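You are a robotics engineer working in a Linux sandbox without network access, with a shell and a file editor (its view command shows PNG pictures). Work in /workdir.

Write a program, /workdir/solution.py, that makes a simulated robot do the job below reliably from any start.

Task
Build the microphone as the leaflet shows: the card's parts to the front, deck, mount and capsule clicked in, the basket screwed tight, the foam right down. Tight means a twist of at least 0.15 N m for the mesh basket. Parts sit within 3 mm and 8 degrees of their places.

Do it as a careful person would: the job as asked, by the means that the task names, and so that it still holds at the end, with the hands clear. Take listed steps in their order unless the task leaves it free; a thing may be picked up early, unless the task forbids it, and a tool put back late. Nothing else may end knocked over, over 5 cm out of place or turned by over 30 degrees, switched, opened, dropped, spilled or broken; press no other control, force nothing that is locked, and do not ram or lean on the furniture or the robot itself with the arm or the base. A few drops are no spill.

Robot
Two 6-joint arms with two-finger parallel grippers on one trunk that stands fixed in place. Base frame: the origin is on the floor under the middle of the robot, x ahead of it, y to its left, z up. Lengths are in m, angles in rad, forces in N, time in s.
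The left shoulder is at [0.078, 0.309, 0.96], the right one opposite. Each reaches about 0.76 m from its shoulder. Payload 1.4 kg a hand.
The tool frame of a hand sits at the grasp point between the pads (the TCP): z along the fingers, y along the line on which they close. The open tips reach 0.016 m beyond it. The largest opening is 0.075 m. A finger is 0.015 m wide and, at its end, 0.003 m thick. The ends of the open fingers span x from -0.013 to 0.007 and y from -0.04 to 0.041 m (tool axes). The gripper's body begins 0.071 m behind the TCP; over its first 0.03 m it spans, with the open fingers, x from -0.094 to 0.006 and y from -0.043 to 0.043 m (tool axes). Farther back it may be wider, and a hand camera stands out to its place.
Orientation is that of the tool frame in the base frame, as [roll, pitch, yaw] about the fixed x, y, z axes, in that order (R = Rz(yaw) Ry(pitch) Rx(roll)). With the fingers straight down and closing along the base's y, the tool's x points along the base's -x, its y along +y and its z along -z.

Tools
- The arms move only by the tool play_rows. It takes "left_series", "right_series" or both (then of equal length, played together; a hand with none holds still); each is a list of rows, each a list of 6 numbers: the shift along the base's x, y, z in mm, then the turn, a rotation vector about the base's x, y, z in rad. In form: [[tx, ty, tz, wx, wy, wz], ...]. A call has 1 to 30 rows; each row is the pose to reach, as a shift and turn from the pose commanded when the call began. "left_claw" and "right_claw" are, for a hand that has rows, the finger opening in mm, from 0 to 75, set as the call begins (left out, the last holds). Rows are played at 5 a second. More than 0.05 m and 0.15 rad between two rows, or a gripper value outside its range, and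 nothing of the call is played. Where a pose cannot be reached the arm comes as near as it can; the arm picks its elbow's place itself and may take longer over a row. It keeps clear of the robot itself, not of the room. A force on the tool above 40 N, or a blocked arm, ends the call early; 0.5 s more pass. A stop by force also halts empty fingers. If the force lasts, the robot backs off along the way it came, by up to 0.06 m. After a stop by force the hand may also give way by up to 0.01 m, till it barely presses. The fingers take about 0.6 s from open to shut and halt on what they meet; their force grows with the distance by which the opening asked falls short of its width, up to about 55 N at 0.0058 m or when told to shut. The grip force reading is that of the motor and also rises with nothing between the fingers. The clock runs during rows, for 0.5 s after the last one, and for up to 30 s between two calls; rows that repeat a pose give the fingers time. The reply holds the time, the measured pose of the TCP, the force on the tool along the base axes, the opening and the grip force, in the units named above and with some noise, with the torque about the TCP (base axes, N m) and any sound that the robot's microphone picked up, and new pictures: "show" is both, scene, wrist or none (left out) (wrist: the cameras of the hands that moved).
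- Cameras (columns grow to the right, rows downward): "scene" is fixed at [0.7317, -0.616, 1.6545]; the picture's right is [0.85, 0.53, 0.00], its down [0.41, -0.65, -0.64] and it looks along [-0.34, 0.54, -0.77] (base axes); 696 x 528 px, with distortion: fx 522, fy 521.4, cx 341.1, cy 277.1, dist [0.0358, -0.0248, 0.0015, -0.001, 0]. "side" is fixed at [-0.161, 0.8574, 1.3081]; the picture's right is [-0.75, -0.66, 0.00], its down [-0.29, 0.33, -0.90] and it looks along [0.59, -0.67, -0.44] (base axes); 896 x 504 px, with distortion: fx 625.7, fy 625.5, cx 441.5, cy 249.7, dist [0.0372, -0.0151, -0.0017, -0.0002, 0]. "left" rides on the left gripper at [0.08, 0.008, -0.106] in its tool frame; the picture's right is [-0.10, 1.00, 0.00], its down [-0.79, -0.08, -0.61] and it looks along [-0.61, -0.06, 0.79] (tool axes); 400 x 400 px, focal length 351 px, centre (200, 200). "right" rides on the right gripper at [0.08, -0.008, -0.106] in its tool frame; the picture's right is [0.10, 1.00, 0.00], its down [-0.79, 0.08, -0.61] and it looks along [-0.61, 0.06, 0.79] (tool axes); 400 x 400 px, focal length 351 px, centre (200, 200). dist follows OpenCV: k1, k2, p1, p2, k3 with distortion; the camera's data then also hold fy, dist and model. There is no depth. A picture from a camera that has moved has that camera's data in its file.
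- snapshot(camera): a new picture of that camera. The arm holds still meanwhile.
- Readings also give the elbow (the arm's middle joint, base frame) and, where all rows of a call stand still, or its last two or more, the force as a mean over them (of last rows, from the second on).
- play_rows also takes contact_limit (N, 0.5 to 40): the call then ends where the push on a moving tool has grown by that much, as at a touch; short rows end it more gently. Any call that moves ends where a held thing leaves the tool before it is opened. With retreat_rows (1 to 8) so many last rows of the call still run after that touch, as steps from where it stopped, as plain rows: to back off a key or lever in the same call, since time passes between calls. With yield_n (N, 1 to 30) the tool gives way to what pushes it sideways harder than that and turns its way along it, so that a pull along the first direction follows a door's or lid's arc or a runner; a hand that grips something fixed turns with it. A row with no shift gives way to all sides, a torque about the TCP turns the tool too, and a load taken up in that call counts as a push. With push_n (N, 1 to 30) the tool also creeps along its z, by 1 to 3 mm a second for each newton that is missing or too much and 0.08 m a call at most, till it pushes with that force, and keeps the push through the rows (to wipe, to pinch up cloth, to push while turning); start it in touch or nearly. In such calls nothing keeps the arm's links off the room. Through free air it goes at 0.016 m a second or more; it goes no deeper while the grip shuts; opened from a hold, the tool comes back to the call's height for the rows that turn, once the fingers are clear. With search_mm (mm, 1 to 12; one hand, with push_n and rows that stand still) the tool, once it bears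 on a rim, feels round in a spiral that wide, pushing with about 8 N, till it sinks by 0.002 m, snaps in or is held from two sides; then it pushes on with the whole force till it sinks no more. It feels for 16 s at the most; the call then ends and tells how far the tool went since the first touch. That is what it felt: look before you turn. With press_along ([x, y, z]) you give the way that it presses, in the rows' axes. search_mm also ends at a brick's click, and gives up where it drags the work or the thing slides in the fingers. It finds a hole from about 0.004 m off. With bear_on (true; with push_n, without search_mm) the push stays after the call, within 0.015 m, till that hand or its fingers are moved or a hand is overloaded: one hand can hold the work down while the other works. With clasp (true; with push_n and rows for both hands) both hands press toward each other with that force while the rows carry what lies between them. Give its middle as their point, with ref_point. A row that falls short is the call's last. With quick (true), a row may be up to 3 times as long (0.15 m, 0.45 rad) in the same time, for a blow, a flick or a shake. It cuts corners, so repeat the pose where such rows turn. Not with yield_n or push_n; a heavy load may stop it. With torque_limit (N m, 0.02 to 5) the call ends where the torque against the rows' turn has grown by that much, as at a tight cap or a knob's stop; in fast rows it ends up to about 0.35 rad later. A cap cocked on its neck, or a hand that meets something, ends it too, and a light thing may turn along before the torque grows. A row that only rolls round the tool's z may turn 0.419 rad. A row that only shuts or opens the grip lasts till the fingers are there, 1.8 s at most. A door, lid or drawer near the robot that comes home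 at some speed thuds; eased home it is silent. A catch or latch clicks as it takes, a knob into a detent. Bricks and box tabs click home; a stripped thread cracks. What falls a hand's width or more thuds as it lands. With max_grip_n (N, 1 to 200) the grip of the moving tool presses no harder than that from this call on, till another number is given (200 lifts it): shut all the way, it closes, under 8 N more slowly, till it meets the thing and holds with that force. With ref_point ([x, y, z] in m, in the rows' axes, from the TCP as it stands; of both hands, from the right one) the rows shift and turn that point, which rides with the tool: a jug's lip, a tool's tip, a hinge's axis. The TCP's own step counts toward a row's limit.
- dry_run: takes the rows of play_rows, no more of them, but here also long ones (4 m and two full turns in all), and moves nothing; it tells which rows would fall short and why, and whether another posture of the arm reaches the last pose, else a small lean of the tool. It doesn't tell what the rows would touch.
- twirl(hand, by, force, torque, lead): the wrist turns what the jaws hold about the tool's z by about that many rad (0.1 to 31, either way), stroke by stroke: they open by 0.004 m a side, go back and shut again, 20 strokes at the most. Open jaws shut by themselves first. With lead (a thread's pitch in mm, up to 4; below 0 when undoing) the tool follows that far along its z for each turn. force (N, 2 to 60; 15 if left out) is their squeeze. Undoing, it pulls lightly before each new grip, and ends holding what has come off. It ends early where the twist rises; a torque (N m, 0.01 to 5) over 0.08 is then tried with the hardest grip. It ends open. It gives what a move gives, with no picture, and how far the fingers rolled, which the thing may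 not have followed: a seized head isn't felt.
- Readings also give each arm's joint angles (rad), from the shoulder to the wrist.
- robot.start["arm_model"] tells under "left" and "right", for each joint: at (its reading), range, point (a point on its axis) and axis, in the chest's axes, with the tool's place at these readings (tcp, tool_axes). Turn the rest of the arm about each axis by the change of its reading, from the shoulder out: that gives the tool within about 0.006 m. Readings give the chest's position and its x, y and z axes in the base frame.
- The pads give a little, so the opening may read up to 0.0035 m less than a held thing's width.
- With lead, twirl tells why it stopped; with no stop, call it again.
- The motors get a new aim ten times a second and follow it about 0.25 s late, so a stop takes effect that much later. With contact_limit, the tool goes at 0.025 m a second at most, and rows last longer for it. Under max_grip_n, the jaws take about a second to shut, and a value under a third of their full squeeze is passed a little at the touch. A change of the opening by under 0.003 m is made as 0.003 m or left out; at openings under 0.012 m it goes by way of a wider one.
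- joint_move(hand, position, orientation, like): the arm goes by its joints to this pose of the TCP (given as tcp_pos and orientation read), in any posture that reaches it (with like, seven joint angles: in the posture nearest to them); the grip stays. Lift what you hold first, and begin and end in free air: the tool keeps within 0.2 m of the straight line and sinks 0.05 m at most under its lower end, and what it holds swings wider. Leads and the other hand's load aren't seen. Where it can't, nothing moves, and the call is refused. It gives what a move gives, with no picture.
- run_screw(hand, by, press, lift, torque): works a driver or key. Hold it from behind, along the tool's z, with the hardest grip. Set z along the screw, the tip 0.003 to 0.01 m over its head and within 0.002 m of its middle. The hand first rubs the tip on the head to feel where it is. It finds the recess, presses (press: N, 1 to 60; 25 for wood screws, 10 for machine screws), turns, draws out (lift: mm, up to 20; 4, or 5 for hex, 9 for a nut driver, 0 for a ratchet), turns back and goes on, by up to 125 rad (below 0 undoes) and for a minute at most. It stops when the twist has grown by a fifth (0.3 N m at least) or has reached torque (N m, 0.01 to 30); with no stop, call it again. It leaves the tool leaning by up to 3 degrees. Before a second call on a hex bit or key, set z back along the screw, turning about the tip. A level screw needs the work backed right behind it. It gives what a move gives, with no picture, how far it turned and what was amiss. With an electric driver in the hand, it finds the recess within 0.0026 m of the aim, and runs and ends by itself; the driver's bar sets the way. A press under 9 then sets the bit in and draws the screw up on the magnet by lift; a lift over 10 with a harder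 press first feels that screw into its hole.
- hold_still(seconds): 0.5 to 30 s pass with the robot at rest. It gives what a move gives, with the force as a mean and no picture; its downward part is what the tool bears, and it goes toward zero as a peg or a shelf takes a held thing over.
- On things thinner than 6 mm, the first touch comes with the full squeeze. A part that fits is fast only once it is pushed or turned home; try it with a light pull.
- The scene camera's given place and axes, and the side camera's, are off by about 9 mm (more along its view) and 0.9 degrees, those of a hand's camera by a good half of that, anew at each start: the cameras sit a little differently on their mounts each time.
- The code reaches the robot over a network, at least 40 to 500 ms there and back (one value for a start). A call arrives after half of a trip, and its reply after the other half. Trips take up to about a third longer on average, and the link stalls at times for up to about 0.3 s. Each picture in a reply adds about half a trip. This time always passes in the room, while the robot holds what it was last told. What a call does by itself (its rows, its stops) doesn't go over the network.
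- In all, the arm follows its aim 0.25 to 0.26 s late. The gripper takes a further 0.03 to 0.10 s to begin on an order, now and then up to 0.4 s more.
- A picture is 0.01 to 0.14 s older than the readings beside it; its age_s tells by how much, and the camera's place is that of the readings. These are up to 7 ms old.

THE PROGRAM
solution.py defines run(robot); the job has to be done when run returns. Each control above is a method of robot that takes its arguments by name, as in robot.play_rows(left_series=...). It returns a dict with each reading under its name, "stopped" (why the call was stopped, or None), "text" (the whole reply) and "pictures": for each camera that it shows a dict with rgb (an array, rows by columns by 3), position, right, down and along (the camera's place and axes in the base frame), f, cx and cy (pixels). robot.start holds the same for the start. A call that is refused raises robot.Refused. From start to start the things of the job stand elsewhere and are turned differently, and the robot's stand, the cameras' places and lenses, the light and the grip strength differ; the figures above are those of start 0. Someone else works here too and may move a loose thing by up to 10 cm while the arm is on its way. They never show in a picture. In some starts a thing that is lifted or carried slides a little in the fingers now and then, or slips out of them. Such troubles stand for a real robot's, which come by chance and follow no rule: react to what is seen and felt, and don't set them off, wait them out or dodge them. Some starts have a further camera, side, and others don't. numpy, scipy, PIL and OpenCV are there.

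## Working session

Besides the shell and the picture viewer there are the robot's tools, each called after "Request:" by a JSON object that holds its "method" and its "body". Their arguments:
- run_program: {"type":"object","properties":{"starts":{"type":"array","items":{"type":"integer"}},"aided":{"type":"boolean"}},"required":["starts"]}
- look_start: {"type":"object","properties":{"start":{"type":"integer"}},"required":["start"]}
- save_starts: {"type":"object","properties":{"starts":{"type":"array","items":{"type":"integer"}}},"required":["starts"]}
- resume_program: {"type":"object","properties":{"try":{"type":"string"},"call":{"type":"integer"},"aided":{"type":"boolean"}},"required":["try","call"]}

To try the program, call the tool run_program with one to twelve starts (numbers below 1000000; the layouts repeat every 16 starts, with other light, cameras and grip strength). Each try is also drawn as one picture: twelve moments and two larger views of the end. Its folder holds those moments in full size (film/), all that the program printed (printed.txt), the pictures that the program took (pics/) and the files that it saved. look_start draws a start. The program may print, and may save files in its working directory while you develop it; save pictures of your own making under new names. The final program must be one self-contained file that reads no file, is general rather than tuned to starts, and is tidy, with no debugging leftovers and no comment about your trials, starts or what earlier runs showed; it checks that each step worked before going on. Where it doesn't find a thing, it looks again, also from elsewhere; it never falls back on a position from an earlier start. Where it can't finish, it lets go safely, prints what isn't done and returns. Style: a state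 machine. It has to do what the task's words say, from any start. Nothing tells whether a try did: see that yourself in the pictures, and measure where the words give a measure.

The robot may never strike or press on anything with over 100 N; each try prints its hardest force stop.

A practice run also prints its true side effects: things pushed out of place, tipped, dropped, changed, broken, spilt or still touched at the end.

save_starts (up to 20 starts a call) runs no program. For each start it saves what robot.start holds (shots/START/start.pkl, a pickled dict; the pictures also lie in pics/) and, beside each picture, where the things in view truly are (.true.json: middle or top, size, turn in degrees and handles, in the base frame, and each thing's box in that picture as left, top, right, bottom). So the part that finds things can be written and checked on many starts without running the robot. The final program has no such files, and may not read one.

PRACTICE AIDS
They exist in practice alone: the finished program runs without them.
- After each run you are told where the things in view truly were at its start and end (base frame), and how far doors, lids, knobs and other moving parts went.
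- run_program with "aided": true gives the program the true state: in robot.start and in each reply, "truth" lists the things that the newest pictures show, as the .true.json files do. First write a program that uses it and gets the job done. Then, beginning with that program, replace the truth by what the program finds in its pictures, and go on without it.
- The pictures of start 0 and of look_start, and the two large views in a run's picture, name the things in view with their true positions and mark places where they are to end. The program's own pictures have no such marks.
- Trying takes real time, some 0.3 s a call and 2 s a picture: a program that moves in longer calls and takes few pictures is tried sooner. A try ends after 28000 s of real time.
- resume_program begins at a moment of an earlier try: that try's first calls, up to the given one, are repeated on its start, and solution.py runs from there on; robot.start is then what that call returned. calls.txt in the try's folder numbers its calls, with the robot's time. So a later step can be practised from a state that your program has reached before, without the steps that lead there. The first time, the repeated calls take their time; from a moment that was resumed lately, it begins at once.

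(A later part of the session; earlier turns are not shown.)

Request:
{"method": "run_program", "body": {"starts": [0,1,2,3,4,5,6,7], "aided": true}}

```text
start 0: the program ran to its end; ended at 83 s after 32 calls; force stops 0; side effects: none; picture: runs/009_start0/film.png
truly, at the start (base frame, m): microphone foot middle [0.458, -0.132, 0.833], turned 5.0 degrees; circuit card middle [0.49, -0.023, 0.774], turned -39.0 degrees; body tube middle [0.601, 0.015, 0.809], turned -53.0 degrees; foam hood middle [0.554, -0.372, 0.801], turned -170.0 degrees; capsule deck middle [0.546, 0.101, 0.78], turned -88.0 degrees; capsule mount middle [0.461, 0.097, 0.783], turned -88.0 degrees; microphone capsule middle [0.475, -0.252, 0.794], turned -88.0 degrees; mesh basket middle [0.577, -0.267, 0.792], turned 13.0 degrees; microphone leaflet middle [0.516, 0.506, 0.893], turned -86.0 degrees; red test lead first plug middle [0.67, 0.416, 0.766], turned 180.0 degrees
truly, at the end (base frame, m): microphone foot middle [0.458, -0.132, 0.833], turned 5.0 degrees; circuit card middle [0.49, -0.023, 0.774], turned -39.0 degrees; body tube middle [0.601, 0.015, 0.809], turned -53.0 degrees; foam hood middle [0.554, -0.372, 0.801], turned -170.0 degrees; capsule deck middle [0.546, 0.101, 0.78], turned -88.0 degrees; capsule mount middle [0.461, 0.097, 0.783], turned -88.0 degrees; microphone capsule middle [0.475, -0.252, 0.794], turned -88.0 degrees; mesh basket middle [0.577, -0.267, 0.792], turned 13.0 degrees; microphone leaflet middle [0.516, 0.506, 0.893], turned -86.0 degrees; microphone kit board middle [0.514, -0.121, 0.779], turned -88.0 degrees
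truly, parts that move: cassette deck dub button slides from 0 (shut) to 2 (open) mm: -0 at the start, -0 to -0 on the way, -0 at the end; cassette deck stop button slides from 0 (shut) to 2 (open) mm: -0 at the start, -0 to -0 on the way, -0 at the end; cassette deck input knob turns from 0 (shut) to 270 (open) degrees: 162 at the start, 162 to 162 on the way, 162 at the end; cassette deck forward button slides from 0 (shut) to 2 (open) mm: -0 at the start, -0 to -0 on the way, -0 at the end; cassette deck play button slides from 0 (shut) to 2 (open) mm: -0 at the start, -0 to -0 on the way, -0 at the end; disc writer write button slides from 0 (shut) to 2 (open) mm: -0 at the start, -0 to -0 on the way, -0 at the end; cassette deck rewind button slides from 0 (shut) to 2 (open) mm: -0 at the start, -0 to -0 on the way, -0 at the end; cassette deck power switch turns from 0 (shut) to 50 (open) degrees: 0 at the start, 0 to 0 on the way, 0 at the end

start 1: the program ran to its end; ended at 86 s after 31 calls; force stops 0; side effects: none; picture: runs/009_start1/film.png
truly, at the start (base frame, m): microphone foot middle [0.489, 0.031, 0.833], turned -15.0 degrees; circuit card middle [0.495, 0.178, 0.774], turned 69.0 degrees; body tube middle [0.437, 0.233, 0.809], turned -11.0 degrees; foam hood middle [0.483, -0.203, 0.801], turned -51.0 degrees; capsule deck middle [0.591, 0.204, 0.78], turned -103.0 degrees; capsule mount middle [0.486, 0.225, 0.783], turned -92.0 degrees; microphone capsule middle [0.474, -0.125, 0.794], turned -92.0 degrees; mesh basket middle [0.573, -0.114, 0.792], turned 99.0 degrees; microphone leaflet middle [0.539, 0.558, 0.893], turned -88.0 degrees; disc writer verify button middle [0.68, -0.453, 0.802], slid to -0.0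 (shut 0.0, open 0.002)
truly, at the end (base frame, m): microphone foot middle [0.489, 0.031, 0.833], turned -15.0 degrees; circuit card middle [0.495, 0.178, 0.774], turned 69.0 degrees; body tube middle [0.437, 0.233, 0.809], turned -11.0 degrees; foam hood middle [0.483, -0.203, 0.801], turned -51.0 degrees; capsule deck middle [0.591, 0.204, 0.78], turned -103.0 degrees; capsule mount middle [0.486, 0.225, 0.783], turned -92.0 degrees; microphone capsule middle [0.474, -0.125, 0.794], turned -92.0 degrees; mesh basket middle [0.573, -0.114, 0.792], turned 99.0 degrees; microphone leaflet middle [0.539, 0.558, 0.893], turned -88.0 degrees
truly, parts that move: disc writer verify button slides from 0 (shut) to 2 (open) mm: -0 at the start, -0 to -0 on the way, -0 at the end; cassette deck dub button slides from 0 (shut) to 2 (open) mm: -0 at the start, -0 to -0 on the way, -0 at the end; cassette deck input knob turns from 0 (shut) to 270 (open) degrees: 162 at the start, 162 to 162 on the way, 162 at the end; disc writer write button slides from 0 (shut) to 2 (open) mm: -0 at the start, -0 to -0 on the way, -0 at the end; cassette deck stop button slides from 0 (shut) to 2 (open) mm: -0 at the start, -0 to -0 on the way, -0 at the end; cassette deck forward button slides from 0 (shut) to 2 (open) mm: -0 at the start, -0 to -0 on the way, -0 at the end; cassette deck play button slides from 0 (shut) to 2 (open) mm: -0 at the start, -0 to -0 on the way, -0 at the end; cassette deck rewind button slides from 0 (shut) to 2 (open) mm: -0 at the start, -0 to -0 on the way, -0 at the end

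start 2: the program ran to its end; ended at 74 s after 31 calls; force stops 0; side effects: none; picture: runs/009_start2/film.png
truly, at the start (base frame, m): microphone foot middle [0.479, 0.009, 0.833], turned 154.0 degrees; circuit card middle [0.399, 0.129, 0.802], turned -90.0 degrees; body tube middle [0.54, 0.362, 0.786], turned -1.0 degrees; foam hood middle [0.487, -0.21, 0.801], turned 17.0 degrees; capsule deck middle [0.49, 0.218, 0.78], turned -90.0 degrees; capsule mount middle [0.405, 0.219, 0.783], turned -90.0 degrees; microphone capsule middle [0.419, -0.163, 0.774], turned -123.0 degrees; mesh basket middle [0.493, -0.137, 0.804], turned -90.0 degrees; microphone leaflet middle [0.465, 0.574, 0.893], turned -94.0 degrees; disc writer verify button middle [0.63, -0.403, 0.802], slid to -0.0 (shut 0.0, open 0.002); disc writer write button middle [0.63, -0.287, 0.802], slid to -0.0 (shut 0.0, open 0.002); drum sampler erase button middle [0.635, -0.575, 0.807], slid to -0.0 (shut 0.0, open 0.002); drum sampler play button middle [0.665, -0.575, 0.807], slid to -0.0 (shut 0.0, open 0.002)
truly, at the end (base frame, m): microphone foot middle [0.479, 0.009, 0.833], turned 154.0 degrees; circuit card middle [0.399, 0.129, 0.802], turned -90.0 degrees; body tube middle [0.54, 0.362, 0.786], turned -1.0 degrees; foam hood middle [0.487, -0.21, 0.801], turned 17.0 degrees; capsule deck middle [0.49, 0.218, 0.78], turned -90.0 degrees; capsule mount middle [0.405, 0.219, 0.783], turned -90.0 degrees; microphone capsule middle [0.419, -0.163, 0.774], turned -123.0 degrees; mesh basket middle [0.493, -0.137, 0.804], turned -90.0 degrees; microphone leaflet middle [0.465, 0.574, 0.893], turned -94.0 degrees; disc writer verify button middle [0.63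, -0.403, 0.802], slid to -0.0 (shut 0.0, open 0.002); cable tester test button middle [0.642, 0.345, 0.807], slid to -0.0 (shut 0.0, open 0.002); disc writer write button middle [0.63, -0.287, 0.802], slid to -0.0 (shut 0.0, open 0.002)
truly, parts that move: disc writer verify button slides from 0 (shut) to 2 (open) mm: -0 at the start, -0 to -0 on the way, -0 at the end; disc writer write button slides from 0 (shut) to 2 (open) mm: -0 at the start, -0 to -0 on the way, -0 at the end; drum sampler erase button slides from 0 (shut) to 2 (open) mm: -0 at the start, -0 to -0 on the way, -0 at the end; drum sampler play button slides from 0 (shut) to 2 (open) mm: -0 at the start, -0 to -0 on the way, -0 at the end; cable tester test button slides from 0 (shut) to 2 (open) mm: -0 at the start, -0 to -0 on the way, -0 at the end; cassette deck input knob turns from 0 (shut) to 270 (open) degrees: 162 at the start, 162 to 162 on the way, 162 at the end; cassette deck dub button slides from 0 (shut) to 2 (open) mm: -0 at the start, -0 to -0 on the way, -0 at the end; cassette deck stop button slides from 0 (shut) to 2 (open) mm: -0 at the start, -0 to -0 on the way, -0 at the end

start 3: the program ran to its end; ended at 81 s after 31 calls; force stops 0; side effects: none; picture: runs/009_start3/film.png
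truly, at the start (base frame, m): microphone foot middle [0.376, -0.025, 0.833], turned 149.0 degrees; circuit card middle [0.348, 0.095, 0.802], turned -89.0 degrees; body tube middle [0.491, -0.006, 0.809], turned 98.0 degrees; foam hood middle [0.383, -0.31, 0.801], turned -147.0 degrees; capsule deck middle [0.437, 0.187, 0.78], turned -89.0 degrees; capsule mount middle [0.337, 0.198, 0.774], turned 3.0 degrees; microphone capsule middle [0.33, -0.177, 0.774], turned 137.0 degrees; mesh basket middle [0.451, -0.168, 0.804], turned -89.0 degrees; microphone kit board middle [0.402, -0.034, 0.779], turned -89.0 degrees; cassette deck dub button middle [0.595, -0.075, 0.826], slid to -0.0 (shut 0.0, open 0.002); cassette deck input knob middle [0.61, -0.145, 0.831], turned to 162.0 degrees (shut 0.0, open 270.0); cassette deck stop button middle [0.595, -0.035, 0.826], slid to -0.0 (shut 0.0, open 0.002); disc writer write button middle [0.58, -0.287, 0.802], slid to -0.0 (shut 0.0, open 0.002); cassette deck forward button middle [0.595, 0.005, 0.826], slid to -0.0 (shut 0.0, open 0.002); cassette deck rewind button middle [0.595, 0.085, 0.826], slid to -0.0 (shut 0.0, open 0.002); cassette deck play button middle [0.595, 0.045, 0.826], slid to -0.0 (shut 0.0, open 0.002)
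truly, at the end (base frame, m): microphone foot middle [0.376, -0.025, 0.833], turned 149.0 degrees; circuit card middle [0.348, 0.095, 0.802], turned -89.0 degrees; body tube middle [0.491, -0.006, 0.809], turned 98.0 degrees; foam hood middle [0.383, -0.31, 0.801], turned -147.0 degrees; capsule deck middle [0.437, 0.187, 0.78], turned -89.0 degrees; capsule mount middle [0.337, 0.198, 0.774], turned 3.0 degrees; microphone capsule middle [0.33, -0.177, 0.774], turned 137.0 degrees; mesh basket middle [0.451, -0.168, 0.804], turned -89.0 degrees; microphone leaflet middle [0.429, 0.55, 0.893], turned -89.0 degrees; disc writer verify button middle [0.58, -0.403, 0.802], slid to -0.0 (shut 0.0, open 0.002); disc writer write button middle [0.58, -0.287, 0.802], slid to -0.0 (shut 0.0, open 0.002); cable tester test button middle [0.592, 0.345, 0.807], slid to -0.0 (shut 0.0, open 0.002); microphone kit board middle [0.402, -0.034, 0.779], turned -89.0 degrees; drum sampler erase button middle [0.585, -0.575, 0.807], slid to -0.0 (shut 0.0, open 0.002)
truly, parts that move: cassette deck dub button slides from 0 (shut) to 2 (open) mm: -0 at the start, -0 to -0 on the way, -0 at the end; cassette deck input knob turns from 0 (shut) to 270 (open) degrees: 162 at the start, 162 to 162 on the way, 162 at the end; cassette deck stop button slides from 0 (shut) to 2 (open) mm: -0 at the start, -0 to -0 on the way, -0 at the end; disc writer write button slides from 0 (shut) to 2 (open) mm: -0 at the start, -0 to -0 on the way, -0 at the end; cassette deck forward button slides from 0 (shut) to 2 (open) mm: -0 at the start, -0 to -0 on the way, -0 at the end; cassette deck rewind button slides from 0 (shut) to 2 (open) mm: -0 at the start, -0 to -0 on the way, -0 at the end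; cassette deck play button slides from 0 (shut) to 2 (open) mm: -0 at the start, -0 to -0 on the way, -0 at the end; disc writer verify button slides from 0 (shut) to 2 (open) mm: -0 at the start, -0 to -0 on the way, -0 at the end

start 4: the program ran to its end; ended at 86 s after 32 calls; force stops 0; side effects: none; picture: runs/009_start4/film.png
truly, at the start (base frame, m): microphone foot middle [0.388, -0.217, 0.833], turned 170.0 degrees; circuit card middle [0.352, -0.055, 0.802], turned -90.0 degrees; body tube middle [0.391, 0.142, 0.8], turned 70.0 degrees; foam hood middle [0.326, -0.394, 0.801], turned -76.0 degrees; capsule deck middle [0.444, 0.035, 0.78], turned -90.0 degrees; capsule mount middle [0.359, 0.035, 0.783], turned -90.0 degrees; microphone capsule middle [0.362, -0.349, 0.774], turned -178.0 degrees; mesh basket middle [0.446, -0.321, 0.804], turned -90.0 degrees; microphone kit board middle [0.402, -0.185, 0.779], turned -90.0 degrees; cassette deck dub button middle [0.595, -0.225, 0.826], slid to -0.0 (shut 0.0, open 0.002); cassette deck input knob middle [0.61, -0.295, 0.831], turned to 162.0 degrees (shut 0.0, open 270.0); cassette deck stop button middle [0.595, -0.185, 0.826], slid to -0.0 (shut 0.0, open 0.002); cassette deck forward button middle [0.595, -0.145, 0.826], slid to -0.0 (shut 0.0, open 0.002); disc writer write button middle [0.58, -0.437, 0.802], slid to -0.0 (shut 0.0, open 0.002); cassette deck play button middle [0.595, -0.105, 0.826], slid to -0.0 (shut 0.0, open 0.002); cassette deck power switch middle [0.609, 0.01, 0.835], turned to 0.0 degrees (shut 0.0, open 50.0)
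truly, at the end (base frame, m): microphone foot middle [0.388, -0.217, 0.833], turned 170.0 degrees; circuit card middle [0.352, -0.055, 0.802], turned -90.0 degrees; body tube middle [0.391, 0.142, 0.8], turned 70.0 degrees; foam hood middle [0.326, -0.394, 0.801], turned -76.0 degrees; capsule deck middle [0.444, 0.035, 0.78], turned -90.0 degrees; capsule mount middle [0.359, 0.035, 0.783], turned -90.0 degrees; microphone capsule middle [0.362, -0.349, 0.774], turned -178.0 degrees; mesh basket middle [0.446, -0.321, 0.804], turned -90.0 degrees; microphone leaflet middle [0.409, 0.441, 0.893], turned -89.0 degrees; microphone kit board middle [0.402, -0.185, 0.779], turned -90.0 degrees; disc writer write button middle [0.58, -0.437, 0.802], slid to -0.0 (shut 0.0, open 0.002); red test lead first plug middle [0.57, 0.366, 0.766], turned 180.0 degrees; cassette deck input knob middle [0.61, -0.295, 0.831], turned to 162.0 degrees (shut 0.0, open 270.0); cassette deck dub button middle [0.595, -0.225, 0.826], slid to -0.0 (shut 0.0, open 0.002); disc writer verify button middle [0.58, -0.553, 0.802], slid to -0.0 (shut 0.0, open 0.002); adapter drawer middle [0.482, 0.362, 0.638], slid to 0.0 (shut 0.0, open 0.336)
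truly, parts that move: cassette deck dub button slides from 0 (shut) to 2 (open) mm: -0 at the start, -0 to -0 on the way, -0 at the end; cassette deck input knob turns from 0 (shut) to 270 (open) degrees: 162 at the start, 162 to 162 on the way, 162 at the end; cassette deck stop button slides from 0 (shut) to 2 (open) mm: -0 at the start, -0 to -0 on the way, -0 at the end; cassette deck forward button slides from 0 (shut) to 2 (open) mm: -0 at the start, -0 to -0 on the way, -0 at the end; disc writer write button slides from 0 (shut) to 2 (open) mm: -0 at the start, -0 to -0 on the way, -0 at the end; cassette deck play button slides from 0 (shut) to 2 (open) mm: -0 at the start, -0 to -0 on the way, -0 at the end; cassette deck power switch turns from 0 (shut) to 50 (open) degrees: 0 at the start, 0 to 0 on the way, 0 at the end; disc writer verify button slides from 0 (shut) to 2 (open) mm: -0 at the start, -0 to -0 on the way, -0 at the end

start 5: the program ran to its end; ended at 90 s after 32 calls; force stops 0; side effects: none; picture: runs/009_start5/film.png
truly, at the start (base frame, m): microphone foot middle [0.504, 0.035, 0.833], turned -56.0 degrees; circuit card middle [0.466, 0.207, 0.774], turned 179.0 degrees; body tube middle [0.538, 0.408, 0.785], turned -17.0 degrees; foam hood middle [0.541, -0.267, 0.792], turned 170.0 degrees; capsule deck middle [0.525, 0.276, 0.78], turned -90.0 degrees; capsule mount middle [0.44, 0.277, 0.783], turned -90.0 degrees; microphone capsule middle [0.467, -0.102, 0.774], turned 22.0 degrees; mesh basket middle [0.515, -0.068, 0.792], turned 68.0 degrees; microphone kit board middle [0.484, 0.057, 0.779], turned -90.0 degrees; cassette deck power switch middle [0.659, 0.21, 0.835], turned to 0.0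 degrees (shut 0.0, open 50.0); cassette deck rewind button middle [0.645, 0.135, 0.826], slid to -0.0 (shut 0.0, open 0.002); cassette deck play button middle [0.645, 0.095, 0.826], slid to -0.0 (shut 0.0, open 0.002); disc writer verify button middle [0.63, -0.353, 0.802], slid to -0.0 (shut 0.0, open 0.002); cassette deck forward button middle [0.645, 0.055, 0.826], slid to -0.0 (shut 0.0, open 0.002); drum sampler erase button middle [0.635, -0.525, 0.807], slid to -0.0 (shut 0.0, open 0.002); cable tester test button middle [0.642, 0.395, 0.807], slid to -0.0 (shut 0.0, open 0.002)
truly, at the end (base frame, m): microphone foot middle [0.504, 0.035, 0.833], turned -56.0 degrees; circuit card middle [0.466, 0.207, 0.774], turned 179.0 degrees; body tube middle [0.538, 0.408, 0.785], turned -17.0 degrees; foam hood middle [0.541, -0.267, 0.792], turned 170.0 degrees; capsule deck middle [0.525, 0.276, 0.78], turned -90.0 degrees; capsule mount middle [0.44, 0.277, 0.783], turned -90.0 degrees; microphone capsule middle [0.467, -0.102, 0.774], turned 22.0 degrees; mesh basket middle [0.515, -0.068, 0.792], turned 68.0 degrees; microphone leaflet middle [0.485, 0.649, 0.893], turned -87.0 degrees; disc writer verify button middle [0.63, -0.353, 0.802], slid to -0.0 (shut 0.0, open 0.002); cable tester test button middle [0.642, 0.395, 0.807], slid to -0.0 (shut 0.0, open 0.002)
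truly, parts that move: cassette deck power switch turns from 0 (shut) to 50 (open) degrees: 0 at the start, 0 to 0 on the way, 0 at the end; cassette deck rewind button slides from 0 (shut) to 2 (open) mm: -0 at the start, -0 to -0 on the way, -0 at the end; cassette deck play button slides from 0 (shut) to 2 (open) mm: -0 at the start, -0 to -0 on the way, -0 at the end; disc writer verify button slides from 0 (shut) to 2 (open) mm: -0 at the start, -0 to -0 on the way, -0 at the end; cassette deck forward button slides from 0 (shut) to 2 (open) mm: -0 at the start, -0 to -0 on the way, -0 at the end; drum sampler erase button slides from 0 (shut) to 2 (open) mm: -0 at the start, -0 to -0 on the way, -0 at the end; cable tester test button slides from 0 (shut) to 2 (open) mm: -0 at the start, -0 to -0 on the way, -0 at the end; disc writer write button slides from 0 (shut) to 2 (open) mm: -0 at the start, -0 to -0 on the way, -0 at the end

start 6: the program ran to its end; ended at 85 s after 31 calls; force stops 0; side effects: none; picture: runs/009_start6/film.png
truly, at the start (base frame, m): microphone foot middle [0.423, 0.021, 0.833], turned -115.0 degrees; circuit card middle [0.401, 0.167, 0.802], turned -89.0 degrees; body tube middle [0.505, 0.145, 0.809], turned -155.0 degrees; foam hood middle [0.433, -0.189, 0.801], turned -144.0 degrees; capsule deck middle [0.491, 0.258, 0.78], turned -89.0 degrees; capsule mount middle [0.406, 0.258, 0.783], turned -89.0 degrees; microphone capsule middle [0.419, -0.125, 0.774], turned 134.0 degrees; mesh basket middle [0.5, -0.096, 0.804], turned -89.0 degrees; microphone kit board middle [0.454, 0.038, 0.779], turned -89.0 degrees; cassette deck power switch middle [0.659, 0.21, 0.835], turned to 0.0 degrees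 (shut 0.0, open 50.0); cassette deck rewind button middle [0.645, 0.135, 0.826], slid to -0.0 (shut 0.0, open 0.002); cassette deck play button middle [0.645, 0.095, 0.826], slid to -0.0 (shut 0.0, open 0.002); cassette deck forward button middle [0.645, 0.055, 0.826], slid to -0.0 (shut 0.0, open 0.002); cable tester test button middle [0.642, 0.395, 0.807], slid to -0.0 (shut 0.0, open 0.002); disc writer verify button middle [0.63, -0.353, 0.802], slid to -0.0 (shut 0.0, open 0.002); drum sampler erase button middle [0.635, -0.525, 0.807], slid to -0.0 (shut 0.0, open 0.002)
truly, at the end (base frame, m): microphone foot middle [0.423, 0.021, 0.833], turned -115.0 degrees; circuit card middle [0.401, 0.167, 0.802], turned -89.0 degrees; body tube middle [0.505, 0.145, 0.809], turned -155.0 degrees; foam hood middle [0.433, -0.189, 0.801], turned -144.0 degrees; capsule deck middle [0.491, 0.258, 0.78], turned -89.0 degrees; capsule mount middle [0.406, 0.258, 0.783], turned -89.0 degrees; microphone capsule middle [0.419, -0.125, 0.774], turned 134.0 degrees; mesh basket middle [0.5, -0.096, 0.804], turned -89.0 degrees; microphone leaflet middle [0.454, 0.592, 0.893], turned -88.0 degrees; disc writer verify button middle [0.63, -0.353, 0.802], slid to -0.0 (shut 0.0, open 0.002); cable tester test button middle [0.642, 0.395, 0.807], slid to -0.0 (shut 0.0, open 0.002)
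truly, parts that move: cassette deck power switch turns from 0 (shut) to 50 (open) degrees: 0 at the start, 0 to 0 on the way, 0 at the end; cassette deck rewind button slides from 0 (shut) to 2 (open) mm: -0 at the start, -0 to -0 on the way, -0 at the end; cassette deck play button slides from 0 (shut) to 2 (open) mm: -0 at the start, -0 to -0 on the way, -0 at the end; cassette deck forward button slides from 0 (shut) to 2 (open) mm: -0 at the start, -0 to -0 on the way, -0 at the end; cable tester test button slides from 0 (shut) to 2 (open) mm: -0 at the start, -0 to -0 on the way, -0 at the end; disc writer verify button slides from 0 (shut) to 2 (open) mm: -0 at the start, -0 to -0 on the way, -0 at the end; drum sampler erase button slides from 0 (shut) to 2 (open) mm: -0 at the start, -0 to -0 on the way, -0 at the end; microphone drawer slides from 0 (shut) to 336 (open) mm: 0 at the start, 0 to 0 on the way, 0 at the end

start 7: the program ran to its end; ended at 80 s after 31 calls; force stops 0; side effects: none; picture: runs/009_start7/film.png
truly, at the start (base frame, m): microphone foot middle [0.542, -0.051, 0.833], turned -177.0 degrees; circuit card middle [0.458, 0.024, 0.774], turned -53.0 degrees; body tube middle [0.419, -0.11, 0.809], turned -13.0 degrees; foam hood middle [0.493, -0.271, 0.801], turned -159.0 degrees; capsule deck middle [0.543, 0.186, 0.78], turned -88.0 degrees; capsule mount middle [0.468, 0.168, 0.774], turned 162.0 degrees; microphone capsule middle [0.473, -0.167, 0.794], turned -88.0 degrees; mesh basket middle [0.561, -0.149, 0.792], turned 162.0 degrees; microphone leaflet middle [0.536, 0.479, 0.893], turned -87.0 degrees
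truly, at the end (base frame, m): microphone foot middle [0.542, -0.051, 0.833], turned -177.0 degrees; circuit card middle [0.458, 0.024, 0.774], turned -53.0 degrees; body tube middle [0.419, -0.11, 0.809], turned -13.0 degrees; foam hood middle [0.493, -0.271, 0.801], turned -159.0 degrees; capsule deck middle [0.543, 0.186, 0.78], turned -88.0 degrees; capsule mount middle [0.468, 0.168, 0.774], turned 162.0 degrees; microphone capsule middle [0.473, -0.167, 0.794], turned -88.0 degrees; mesh basket middle [0.561, -0.149, 0.792], turned 162.0 degrees; microphone leaflet middle [0.536, 0.479, 0.893], turned -87.0 degrees
truly, parts that move: cassette deck dub button slides from 0 (shut) to 2 (open) mm: -0 at the start, -0 to -0 on the way, -0 at the end; cassette deck input knob turns from 0 (shut) to 270 (open) degrees: 162 at the start, 162 to 162 on the way, 162 at the end; disc writer write button slides from 0 (shut) to 2 (open) mm: -0 at the start, -0 to -0 on the way, -0 at the end; cassette deck stop button slides from 0 (shut) to 2 (open) mm: -0 at the start, -0 to -0 on the way, -0 at the end; cassette deck forward button slides from 0 (shut) to 2 (open) mm: -0 at the start, -0 to -0 on the way, -0 at the end; cassette deck play button slides from 0 (shut) to 2 (open) mm: -0 at the start, -0 to -0 on the way, -0 at the end; cassette deck rewind button slides from 0 (shut) to 2 (open) mm: -0 at the start, -0 to -0 on the way, -0 at the end; cassette deck power switch turns from 0 (shut) to 50 (open) degrees: 0 at the start, 0 to 0 on the way, 0 at the end
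```

Request:
{"method": "run_program", "body": {"starts": [24,25,26,27,28,29,30,31], "aided": true}}

```text
start 24: the program ran to its end; ended at 86 s after 31 calls; force stops 0; side effects: none; picture: runs/010_start24/film.png
truly, at the start (base frame, m): microphone foot middle [0.408, -0.144, 0.833], turned -72.0 degrees; circuit card middle [0.402, 0.017, 0.774], turned -76.0 degrees; body tube middle [0.573, -0.081, 0.807], turned -89.0 degrees; foam hood middle [0.536, -0.515, 0.792], turned 112.0 degrees; capsule deck middle [0.5, 0.065, 0.78], turned -90.0 degrees; capsule mount middle [0.415, 0.065, 0.783], turned -90.0 degrees; microphone capsule middle [0.398, -0.31, 0.774], turned -120.0 degrees; mesh basket middle [0.505, -0.29, 0.804], turned -90.0 degrees; microphone leaflet middle [0.486, 0.381, 0.893], turned -89.0 degrees; microphone kit board middle [0.46, -0.155, 0.779], turned -90.0 degrees; cassette deck dub button middle [0.645, -0.225, 0.826], slid to -0.0 (shut 0.0, open 0.002); cassette deck stop button middle [0.645, -0.185, 0.826], slid to -0.0 (shut 0.0, open 0.002); cassette deck forward button middle [0.645, -0.145, 0.826], slid to -0.0 (shut 0.0, open 0.002); cassette deck input knob middle [0.66, -0.295, 0.831], turned to 162.0 degrees (shut 0.0, open 270.0); cassette deck play button middle [0.645, -0.105, 0.826], slid to -0.0 (shut 0.0, open 0.002); red test lead first plug middle [0.62, 0.366, 0.766], turned 180.0 degrees
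truly, at the end (base frame, m): microphone foot middle [0.408, -0.144, 0.833], turned -72.0 degrees; circuit card middle [0.402, 0.017, 0.774], turned -76.0 degrees; body tube middle [0.573, -0.081, 0.807], turned -89.0 degrees; foam hood middle [0.536, -0.515, 0.792], turned 112.0 degrees; capsule deck middle [0.5, 0.065, 0.78], turned -90.0 degrees; capsule mount middle [0.415, 0.065, 0.783], turned -90.0 degrees; microphone capsule middle [0.398, -0.31, 0.774], turned -120.0 degrees; mesh basket middle [0.505, -0.29, 0.804], turned -90.0 degrees; microphone leaflet middle [0.486, 0.381, 0.893], turned -89.0 degrees; microphone kit board middle [0.46, -0.155, 0.779], turned -90.0 degrees; disc writer write button middle [0.63, -0.437, 0.802], slid to -0.0 (shut 0.0, open 0.002); red test lead first plug middle [0.62, 0.366, 0.766], turned 180.0 degrees
truly, parts that move: cassette deck dub button slides from 0 (shut) to 2 (open) mm: -0 at the start, -0 to -0 on the way, -0 at the end; cassette deck stop button slides from 0 (shut) to 2 (open) mm: -0 at the start, -0 to -0 on the way, -0 at the end; cassette deck forward button slides from 0 (shut) to 2 (open) mm: -0 at the start, -0 to -0 on the way, -0 at the end; cassette deck input knob turns from 0 (shut) to 270 (open) degrees: 162 at the start, 162 to 162 on the way, 162 at the end; cassette deck play button slides from 0 (shut) to 2 (open) mm: -0 at the start, -0 to -0 on the way, -0 at the end; cassette deck rewind button slides from 0 (shut) to 2 (open) mm: -0 at the start, -0 to -0 on the way, -0 at the end; disc writer write button slides from 0 (shut) to 2 (open) mm: -0 at the start, -0 to -0 on the way, -0 at the end; cassette deck power switch turns from 0 (shut) to 50 (open) degrees: 0 at the start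, 0 to 0 on the way, 0 at the end

start 25: the program ran to its end; ended at 98 s after 32 calls; force stops 0; side effects: none; picture: runs/010_start25/film.png
truly, at the start (base frame, m): microphone foot middle [0.404, -0.083, 0.833], turned -17.0 degrees; circuit card middle [0.432, 0.068, 0.774], turned -82.0 degrees; body tube middle [0.448, 0.252, 0.8], turned -135.0 degrees; foam hood middle [0.422, -0.4, 0.798], turned 47.0 degrees; capsule deck middle [0.511, 0.117, 0.78], turned -89.0 degrees; capsule mount middle [0.413, 0.108, 0.774], turned -35.0 degrees; microphone capsule middle [0.433, -0.234, 0.794], turned -89.0 degrees; mesh basket middle [0.51, -0.238, 0.792], turned 178.0 degrees; microphone kit board middle [0.475, -0.103, 0.779], turned -89.0 degrees; cassette deck dub button middle [0.645, -0.125, 0.826], slid to -0.0 (shut 0.0, open 0.002); cassette deck stop button middle [0.645, -0.085, 0.826], slid to -0.0 (shut 0.0, open 0.002); cassette deck power switch middle [0.659, 0.11, 0.835], turned to 0.0 degrees (shut 0.0, open 50.0); cassette deck input knob middle [0.66, -0.195, 0.831], turned to 162.0 degrees (shut 0.0, open 270.0); cassette deck forward button middle [0.645, -0.045, 0.826], slid to -0.0 (shut 0.0, open 0.002); cassette deck rewind button middle [0.645, 0.035, 0.826], slid to -0.0 (shut 0.0, open 0.002); cable tester test button middle [0.642, 0.295, 0.807], slid to -0.0 (shut 0.0, open 0.002)
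truly, at the end (base frame, m): microphone foot middle [0.404, -0.083, 0.833], turned -17.0 degrees; circuit card middle [0.432, 0.068, 0.774], turned -82.0 degrees; body tube middle [0.448, 0.252, 0.8], turned -135.0 degrees; foam hood middle [0.422, -0.4, 0.798], turned 47.0 degrees; capsule deck middle [0.511, 0.117, 0.78], turned -89.0 degrees; capsule mount middle [0.413, 0.108, 0.774], turned -35.0 degrees; microphone capsule middle [0.433, -0.234, 0.794], turned -89.0 degrees; mesh basket middle [0.51, -0.238, 0.792], turned 178.0 degrees; microphone leaflet middle [0.449, 0.531, 0.893], turned -90.0 degrees; microphone kit board middle [0.475, -0.103, 0.779], turned -89.0 degrees; disc writer write button middle [0.63, -0.337, 0.802], slid to -0.0 (shut 0.0, open 0.002); disc writer verify button middle [0.63, -0.453, 0.802], slid to -0.0 (shut 0.0, open 0.002)
truly, parts that move: cassette deck dub button slides from 0 (shut) to 2 (open) mm: -0 at the start, -0 to -0 on the way, -0 at the end; cassette deck stop button slides from 0 (shut) to 2 (open) mm: -0 at the start, -0 to -0 on the way, -0 at the end; cassette deck power switch turns from 0 (shut) to 50 (open) degrees: 0 at the start, 0 to 0 on the way, 0 at the end; cassette deck input knob turns from 0 (shut) to 270 (open) degrees: 162 at the start, 162 to 162 on the way, 162 at the end; cassette deck forward button slides from 0 (shut) to 2 (open) mm: -0 at the start, -0 to -0 on the way, -0 at the end; cassette deck rewind button slides from 0 (shut) to 2 (open) mm: -0 at the start, -0 to -0 on the way, -0 at the end; cable tester test button slides from 0 (shut) to 2 (open) mm: -0 at the start, -0 to -0 on the way, -0 at the end; cassette deck play button slides from 0 (shut) to 2 (open) mm: -0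 at the start, -0 to -0 on the way, -0 at the end

start 26: the program ran to its end; ended at 82 s after 31 calls; force stops 0; side effects: none; picture: runs/010_start26/film.png
truly, at the start (base frame, m): microphone foot middle [0.446, -0.091, 0.833], turned -170.0 degrees; circuit card middle [0.453, 0.025, 0.774], turned -80.0 degrees; body tube middle [0.442, 0.279, 0.8], turned -91.0 degrees; foam hood middle [0.557, -0.342, 0.801], turned -109.0 degrees; capsule deck middle [0.554, 0.157, 0.78], turned -91.0 degrees; capsule mount middle [0.45, 0.157, 0.774], turned -160.0 degrees; microphone capsule middle [0.464, -0.192, 0.794], turned -91.0 degrees; mesh basket middle [0.554, -0.198, 0.804], turned -91.0 degrees; microphone kit board middle [0.511, -0.063, 0.779], turned -91.0 degrees; cassette deck rewind button middle [0.695, 0.035, 0.826], slid to -0.0 (shut 0.0, open 0.002); cassette deck power switch middle [0.709, 0.11, 0.835], turned to 0.0 degrees (shut 0.0, open 50.0); cassette deck play button middle [0.695, -0.005, 0.826], slid to -0.0 (shut 0.0, open 0.002)
truly, at the end (base frame, m): microphone foot middle [0.446, -0.091, 0.833], turned -170.0 degrees; circuit card middle [0.453, 0.025, 0.774], turned -80.0 degrees; body tube middle [0.442, 0.279, 0.8], turned -91.0 degrees; foam hood middle [0.557, -0.342, 0.801], turned -109.0 degrees; capsule deck middle [0.554, 0.157, 0.78], turned -91.0 degrees; capsule mount middle [0.45, 0.157, 0.774], turned -160.0 degrees; microphone capsule middle [0.464, -0.192, 0.794], turned -91.0 degrees; mesh basket middle [0.554, -0.198, 0.804], turned -91.0 degrees; microphone leaflet middle [0.537, 0.546, 0.893], turned -87.0 degrees
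truly, parts that move: cassette deck rewind button slides from 0 (shut) to 2 (open) mm: -0 at the start, -0 to -0 on the way, -0 at the end; cassette deck power switch turns from 0 (shut) to 50 (open) degrees: 0 at the start, 0 to 0 on the way, 0 at the end; cassette deck play button slides from 0 (shut) to 2 (open) mm: -0 at the start, -0 to -0 on the way, -0 at the end; cassette deck dub button slides from 0 (shut) to 2 (open) mm: -0 at the start, -0 to -0 on the way, -0 at the end; cassette deck input knob turns from 0 (shut) to 270 (open) degrees: 162 at the start, 162 to 162 on the way, 162 at the end; disc writer write button slides from 0 (shut) to 2 (open) mm: -0 at the start, -0 to -0 on the way, -0 at the end; cassette deck stop button slides from 0 (shut) to 2 (open) mm: -0 at the start, -0 to -0 on the way, -0 at the end; cassette deck forward button slides from 0 (shut) to 2 (open) mm: -0 at the start, -0 to -0 on the way, -0 at the end

start 27: the program ran to its end; ended at 92 s after 32 calls; force stops 0; side effects: none; picture: runs/010_start27/film.png
truly, at the start (base frame, m): microphone foot middle [0.502, 0.03, 0.833], turned 75.0 degrees; circuit card middle [0.399, 0.077, 0.774], turned 40.0 degrees; body tube middle [0.556, 0.185, 0.809], turned -117.0 degrees; foam hood middle [0.485, -0.305, 0.792], turned -172.0 degrees; capsule deck middle [0.482, 0.263, 0.78], turned 173.0 degrees; capsule mount middle [0.415, 0.265, 0.783], turned -90.0 degrees; microphone capsule middle [0.415, -0.085, 0.794], turned -90.0 degrees; mesh basket middle [0.505, -0.09, 0.804], turned -90.0 degrees; microphone kit board middle [0.46, 0.045, 0.779], turned -90.0 degrees; cassette deck power switch middle [0.659, 0.21, 0.835], turned to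 0.0 degrees (shut 0.0, open 50.0); cassette deck rewind button middle [0.645, 0.135, 0.826], slid to -0.0 (shut 0.0, open 0.002); cassette deck play button middle [0.645, 0.095, 0.826], slid to -0.0 (shut 0.0, open 0.002); disc writer verify button middle [0.63, -0.353, 0.802], slid to -0.0 (shut 0.0, open 0.002); cable tester test button middle [0.642, 0.395, 0.807], slid to -0.0 (shut 0.0, open 0.002); cassette deck forward button middle [0.645, 0.055, 0.826], slid to -0.0 (shut 0.0, open 0.002); drum sampler erase button middle [0.635, -0.525, 0.807], slid to -0.0 (shut 0.0, open 0.002)
truly, at the end (base frame, m): microphone foot middle [0.502, 0.03, 0.833], turned 75.0 degrees; circuit card middle [0.399, 0.077, 0.774], turned 40.0 degrees; body tube middle [0.556, 0.185, 0.809], turned -117.0 degrees; foam hood middle [0.485, -0.305, 0.792], turned -172.0 degrees; capsule deck middle [0.482, 0.263, 0.78], turned 173.0 degrees; capsule mount middle [0.415, 0.265, 0.783], turned -90.0 degrees; microphone capsule middle [0.415, -0.085, 0.794], turned -90.0 degrees; mesh basket middle [0.505, -0.09, 0.804], turned -90.0 degrees; microphone leaflet middle [0.446, 0.608, 0.893], turned -90.0 degrees; disc writer verify button middle [0.63, -0.353, 0.802], slid to -0.0 (shut 0.0, open 0.002); cable tester test button middle [0.642, 0.395, 0.807], slid to -0.0 (shut 0.0, open 0.002)
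truly, parts that move: cassette deck power switch turns from 0 (shut) to 50 (open) degrees: 0 at the start, 0 to 0 on the way, 0 at the end; cassette deck rewind button slides from 0 (shut) to 2 (open) mm: -0 at the start, -0 to -0 on the way, -0 at the end; cassette deck play button slides from 0 (shut) to 2 (open) mm: -0 at the start, -0 to -0 on the way, -0 at the end; disc writer verify button slides from 0 (shut) to 2 (open) mm: -0 at the start, -0 to -0 on the way, -0 at the end; cable tester test button slides from 0 (shut) to 2 (open) mm: -0 at the start, -0 to -0 on the way, -0 at the end; cassette deck forward button slides from 0 (shut) to 2 (open) mm: -0 at the start, -0 to -0 on the way, -0 at the end; drum sampler erase button slides from 0 (shut) to 2 (open) mm: -0 at the start, -0 to -0 on the way, -0 at the end; drum sampler play button slides from 0 (shut) to 2 (open) mm: -0 at the start, -0 to -0 on the way, -0 at the end

start 28: the program ran to its end; ended at 83 s after 32 calls; force stops 0; side effects: none; picture: runs/010_start28/film.png
truly, at the start (base frame, m): microphone foot middle [0.558, -0.101, 0.833], turned 120.0 degrees; circuit card middle [0.436, -0.007, 0.774], turned -5.0 degrees; body tube middle [0.597, 0.022, 0.809], turned -42.0 degrees; foam hood middle [0.497, -0.385, 0.801], turned 48.0 degrees; capsule deck middle [0.525, 0.116, 0.78], turned 18.0 degrees; capsule mount middle [0.447, 0.105, 0.774], turned 136.0 degrees; microphone capsule middle [0.464, -0.246, 0.794], turned -90.0 degrees; mesh basket middle [0.534, -0.268, 0.792], turned 9.0 degrees; microphone leaflet middle [0.535, 0.437, 0.893], turned -93.0 degrees; microphone kit board middle [0.509, -0.116, 0.779], turned -90.0 degrees
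truly, at the end (base frame, m): microphone foot middle [0.558, -0.101, 0.833], turned 120.0 degrees; circuit card middle [0.436, -0.007, 0.774], turned -5.0 degrees; body tube middle [0.597, 0.022, 0.809], turned -42.0 degrees; foam hood middle [0.497, -0.385, 0.801], turned 48.0 degrees; capsule deck middle [0.525, 0.116, 0.78], turned 18.0 degrees; capsule mount middle [0.447, 0.105, 0.774], turned 136.0 degrees; microphone capsule middle [0.464, -0.246, 0.794], turned -90.0 degrees; mesh basket middle [0.534, -0.268, 0.792], turned 9.0 degrees; microphone leaflet middle [0.535, 0.437, 0.893], turned -93.0 degrees
truly, parts that move: cassette deck dub button slides from 0 (shut) to 2 (open) mm: -0 at the start, -0 to -0 on the way, -0 at the end; cassette deck stop button slides from 0 (shut) to 2 (open) mm: -0 at the start, -0 to -0 on the way, -0 at the end; cassette deck forward button slides from 0 (shut) to 2 (open) mm: -0 at the start, -0 to -0 on the way, -0 at the end; cassette deck play button slides from 0 (shut) to 2 (open) mm: -0 at the start, -0 to -0 on the way, -0 at the end; cassette deck input knob turns from 0 (shut) to 270 (open) degrees: 162 at the start, 162 to 162 on the way, 162 at the end; cassette deck rewind button slides from 0 (shut) to 2 (open) mm: -0 at the start, -0 to -0 on the way, -0 at the end; cassette deck power switch turns from 0 (shut) to 50 (open) degrees: 0 at the start, 0 to 0 on the way, 0 at the end; cable tester test button slides from 0 (shut) to 2 (open) mm: -0 at the start, -0 to -0 on the way, -0 at the end

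start 29: the program ran to its end; ended at 86 s after 31 calls; force stops 0; side effects: none; picture: runs/010_start29/film.png
truly, at the start (base frame, m): microphone foot middle [0.443, 0.024, 0.833], turned -2.0 degrees; circuit card middle [0.393, 0.122, 0.774], turned -153.0 degrees; body tube middle [0.405, 0.391, 0.785], turned -176.0 degrees; foam hood middle [0.31, -0.168, 0.799], turned 141.0 degrees; capsule deck middle [0.477, 0.26, 0.78], turned -83.0 degrees; capsule mount middle [0.372, 0.265, 0.783], turned -90.0 degrees; microphone capsule middle [0.375, -0.085, 0.794], turned -90.0 degrees; mesh basket middle [0.488, -0.068, 0.792], turned 79.0 degrees; cassette deck power switch middle [0.609, 0.21, 0.835], turned to 0.0 degrees (shut 0.0, open 50.0); microphone kit board middle [0.419, 0.046, 0.779], turned -90.0 degrees; cassette deck rewind button middle [0.595, 0.135, 0.826], slid to -0.0 (shut 0.0, open 0.002); cassette deck play button middle [0.595, 0.095, 0.826], slid to -0.0 (shut 0.0, open 0.002); cable tester test button middle [0.592, 0.395, 0.807], slid to -0.0 (shut 0.0, open 0.002); cassette deck forward button middle [0.595, 0.055, 0.826], slid to -0.0 (shut 0.0, open 0.002); disc writer verify button middle [0.58, -0.353, 0.802], slid to -0.0 (shut 0.0, open 0.002); drum sampler erase button middle [0.585, -0.525, 0.807], slid to -0.0 (shut 0.0, open 0.002)
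truly, at the end (base frame, m): microphone foot middle [0.443, 0.024, 0.833], turned -2.0 degrees; circuit card middle [0.393, 0.122, 0.774], turned -153.0 degrees; body tube middle [0.405, 0.391, 0.785], turned -176.0 degrees; foam hood middle [0.31, -0.168, 0.799], turned 141.0 degrees; capsule deck middle [0.477, 0.26, 0.78], turned -83.0 degrees; capsule mount middle [0.372, 0.265, 0.783], turned -90.0 degrees; microphone capsule middle [0.375, -0.085, 0.794], turned -90.0 degrees; mesh basket middle [0.488, -0.068, 0.792], turned 79.0 degrees; microphone leaflet middle [0.41, 0.62, 0.893], turned -92.0 degrees; disc writer verify button middle [0.58, -0.353, 0.802], slid to -0.0 (shut 0.0, open 0.002); cable tester test button middle [0.592, 0.395, 0.807], slid to -0.0 (shut 0.0, open 0.002); disc writer write button middle [0.58, -0.237, 0.802], slid to -0.0 (shut 0.0, open 0.002); drum sampler erase button middle [0.585, -0.525, 0.807], slid to -0.0 (shut 0.0, open 0.002); cassette deck power switch middle [0.609, 0.21, 0.835], turned to 0.0 degrees (shut 0.0, open 50.0); drum sampler play button middle [0.615, -0.525, 0.807], slid to -0.0 (shut 0.0, open 0.002); microphone kit board middle [0.419, 0.046, 0.779], turned -90.0 degrees
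truly, parts that move: cassette deck power switch turns from 0 (shut) to 50 (open) degrees: 0 at the start, 0 to 0 on the way, 0 at the end; cassette deck rewind button slides from 0 (shut) to 2 (open) mm: -0 at the start, -0 to -0 on the way, -0 at the end; cassette deck play button slides from 0 (shut) to 2 (open) mm: -0 at the start, -0 to -0 on the way, -0 at the end; cable tester test button slides from 0 (shut) to 2 (open) mm: -0 at the start, -0 to -0 on the way, -0 at the end; cassette deck forward button slides from 0 (shut) to 2 (open) mm: -0 at the start, -0 to -0 on the way, -0 at the end; disc writer verify button slides from 0 (shut) to 2 (open) mm: -0 at the start, -0 to -0 on the way, -0 at the end; drum sampler erase button slides from 0 (shut) to 2 (open) mm: -0 at the start, -0 to -0 on the way, -0 at the end; disc writer write button slides from 0 (shut) to 2 (open) mm: -0 at the start, -0 to -0 on the way, -0 at the end

start 30: the program ran to its end; ended at 88 s after 31 calls; force stops 0; side effects: none; picture: runs/010_start30/film.png
truly, at the start (base frame, m): microphone foot middle [0.376, -0.085, 0.833], turned 110.0 degrees; circuit card middle [0.351, 0.038, 0.787], turned 129.0 degrees; body tube middle [0.454, 0.033, 0.809], turned -91.0 degrees; foam hood middle [0.339, -0.35, 0.801], turned 80.0 degrees; capsule deck middle [0.451, 0.118, 0.78], turned -91.0 degrees; capsule mount middle [0.366, 0.12, 0.783], turned -91.0 degrees; microphone capsule middle [0.359, -0.23, 0.794], turned -91.0 degrees; mesh basket middle [0.45, -0.212, 0.792], turned 111.0 degrees; microphone leaflet middle [0.416, 0.537, 0.893], turned -95.0 degrees; microphone kit board middle [0.407, -0.101, 0.779], turned -91.0 degrees; cassette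 deck input knob middle [0.61, -0.195, 0.831], turned to 162.0 degrees (shut 0.0, open 270.0); cassette deck dub button middle [0.595, -0.125, 0.826], slid to -0.0 (shut 0.0, open 0.002); disc writer write button middle [0.58, -0.337, 0.802], slid to -0.0 (shut 0.0, open 0.002); cassette deck stop button middle [0.595, -0.085, 0.826], slid to -0.0 (shut 0.0, open 0.002); cassette deck forward button middle [0.595, -0.045, 0.826], slid to -0.0 (shut 0.0, open 0.002); red test lead first plug middle [0.57, 0.466, 0.766], turned 180.0 degrees
truly, at the end (base frame, m): microphone foot middle [0.376, -0.085, 0.833], turned 110.0 degrees; circuit card middle [0.351, 0.038, 0.787], turned 129.0 degrees; body tube middle [0.454, 0.033, 0.809], turned -91.0 degrees; foam hood middle [0.339, -0.35, 0.801], turned 80.0 degrees; capsule deck middle [0.451, 0.118, 0.78], turned -91.0 degrees; capsule mount middle [0.366, 0.12, 0.783], turned -91.0 degrees; microphone capsule middle [0.359, -0.23, 0.794], turned -91.0 degrees; mesh basket middle [0.45, -0.212, 0.792], turned 111.0 degrees; microphone leaflet middle [0.416, 0.537, 0.893], turned -95.0 degrees; disc writer write button middle [0.58, -0.337, 0.802], slid to -0.0 (shut 0.0, open 0.002); disc writer verify button middle [0.58, -0.453, 0.802], slid to -0.0 (shut 0.0, open 0.002); microphone kit board middle [0.407, -0.101, 0.779], turned -91.0 degrees; cable tester test button middle [0.592, 0.295, 0.807], slid to -0.0 (shut 0.0, open 0.002); red test lead first plug middle [0.57, 0.466, 0.766], turned 180.0 degrees; adapter drawer middle [0.482, 0.462, 0.638], slid to 0.0 (shut 0.0, open 0.336); cassette deck input knob middle [0.61, -0.195, 0.831], turned to 162.0 degrees (shut 0.0, open 270.0)
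truly, parts that move: cassette deck input knob turns from 0 (shut) to 270 (open) degrees: 162 at the start, 162 to 162 on the way, 162 at the end; cassette deck dub button slides from 0 (shut) to 2 (open) mm: -0 at the start, -0 to -0 on the way, -0 at the end; disc writer write button slides from 0 (shut) to 2 (open) mm: -0 at the start, -0 to -0 on the way, -0 at the end; cassette deck stop button slides from 0 (shut) to 2 (open) mm: -0 at the start, -0 to -0 on the way, -0 at the end; cassette deck forward button slides from 0 (shut) to 2 (open) mm: -0 at the start, -0 to -0 on the way, -0 at the end; cassette deck play button slides from 0 (shut) to 2 (open) mm: -0 at the start, -0 to -0 on the way, -0 at the end; disc writer verify button slides from 0 (shut) to 2 (open) mm: -0 at the start, -0 to -0 on the way, -0 at the end; cable tester test button slides from 0 (shut) to 2 (open) mm: -0 at the start, -0 to -0 on the way, -0 at the end

start 31: the program ran to its end; ended at 84 s after 31 calls; force stops 0; side effects: none; picture: runs/010_start31/film.png
truly, at the start (base frame, m): microphone foot middle [0.51, 0.096, 0.833], turned -158.0 degrees; circuit card middle [0.411, 0.161, 0.802], turned -91.0 degrees; body tube middle [0.497, 0.361, 0.8], turned -69.0 degrees; foam hood middle [0.501, -0.222, 0.801], turned -153.0 degrees; capsule deck middle [0.503, 0.25, 0.78], turned -91.0 degrees; capsule mount middle [0.412, 0.259, 0.774], turned 131.0 degrees; microphone capsule middle [0.426, -0.073, 0.774], turned 76.0 degrees; mesh basket middle [0.511, -0.078, 0.792], turned 8.0 degrees; microphone leaflet middle [0.47, 0.622, 0.893], turned -87.0 degrees; cable tester test button middle [0.642, 0.395, 0.807], slid to -0.0 (shut 0.0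, open 0.002); disc writer verify button middle [0.63, -0.353, 0.802], slid to -0.0 (shut 0.0, open 0.002); cassette deck power switch middle [0.659, 0.21, 0.835], turned to 0.0 degrees (shut 0.0, open 50.0); microphone kit board middle [0.46, 0.03, 0.779], turned -91.0 degrees; cassette deck rewind button middle [0.645, 0.135, 0.826], slid to -0.0 (shut 0.0, open 0.002); drum sampler erase button middle [0.635, -0.525, 0.807], slid to -0.0 (shut 0.0, open 0.002); disc writer write button middle [0.63, -0.237, 0.802], slid to -0.0 (shut 0.0, open 0.002)
truly, at the end (base frame, m): microphone foot middle [0.51, 0.096, 0.833], turned -158.0 degrees; circuit card middle [0.411, 0.161, 0.802], turned -91.0 degrees; body tube middle [0.497, 0.361, 0.8], turned -69.0 degrees; foam hood middle [0.501, -0.222, 0.801], turned -153.0 degrees; capsule deck middle [0.503, 0.25, 0.78], turned -91.0 degrees; capsule mount middle [0.412, 0.259, 0.774], turned 131.0 degrees; microphone capsule middle [0.426, -0.073, 0.774], turned 76.0 degrees; mesh basket middle [0.511, -0.078, 0.792], turned 8.0 degrees; microphone leaflet middle [0.47, 0.622, 0.893], turned -87.0 degrees; disc writer verify button middle [0.63, -0.353, 0.802], slid to -0.0 (shut 0.0, open 0.002); cable tester test button middle [0.642, 0.395, 0.807], slid to -0.0 (shut 0.0, open 0.002)
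truly, parts that move: cable tester test button slides from 0 (shut) to 2 (open) mm: -0 at the start, -0 to -0 on the way, -0 at the end; disc writer verify button slides from 0 (shut) to 2 (open) mm: -0 at the start, -0 to -0 on the way, -0 at the end; cassette deck power switch turns from 0 (shut) to 50 (open) degrees: 0 at the start, 0 to 0 on the way, 0 at the end; cassette deck rewind button slides from 0 (shut) to 2 (open) mm: -0 at the start, -0 to -0 on the way, -0 at the end; drum sampler erase button slides from 0 (shut) to 2 (open) mm: -0 at the start, -0 to -0 on the way, -0 at the end; disc writer write button slides from 0 (shut) to 2 (open) mm: -0 at the start, -0 to -0 on the way, -0 at the end; drum sampler play button slides from 0 (shut) to 2 (open) mm: -0 at the start, -0 to -0 on the way, -0 at the end; microphone drawer slides from 0 (shut) to 336 (open) mm: 0 at the start, 0 to 0 on the way, 0 at the end
```

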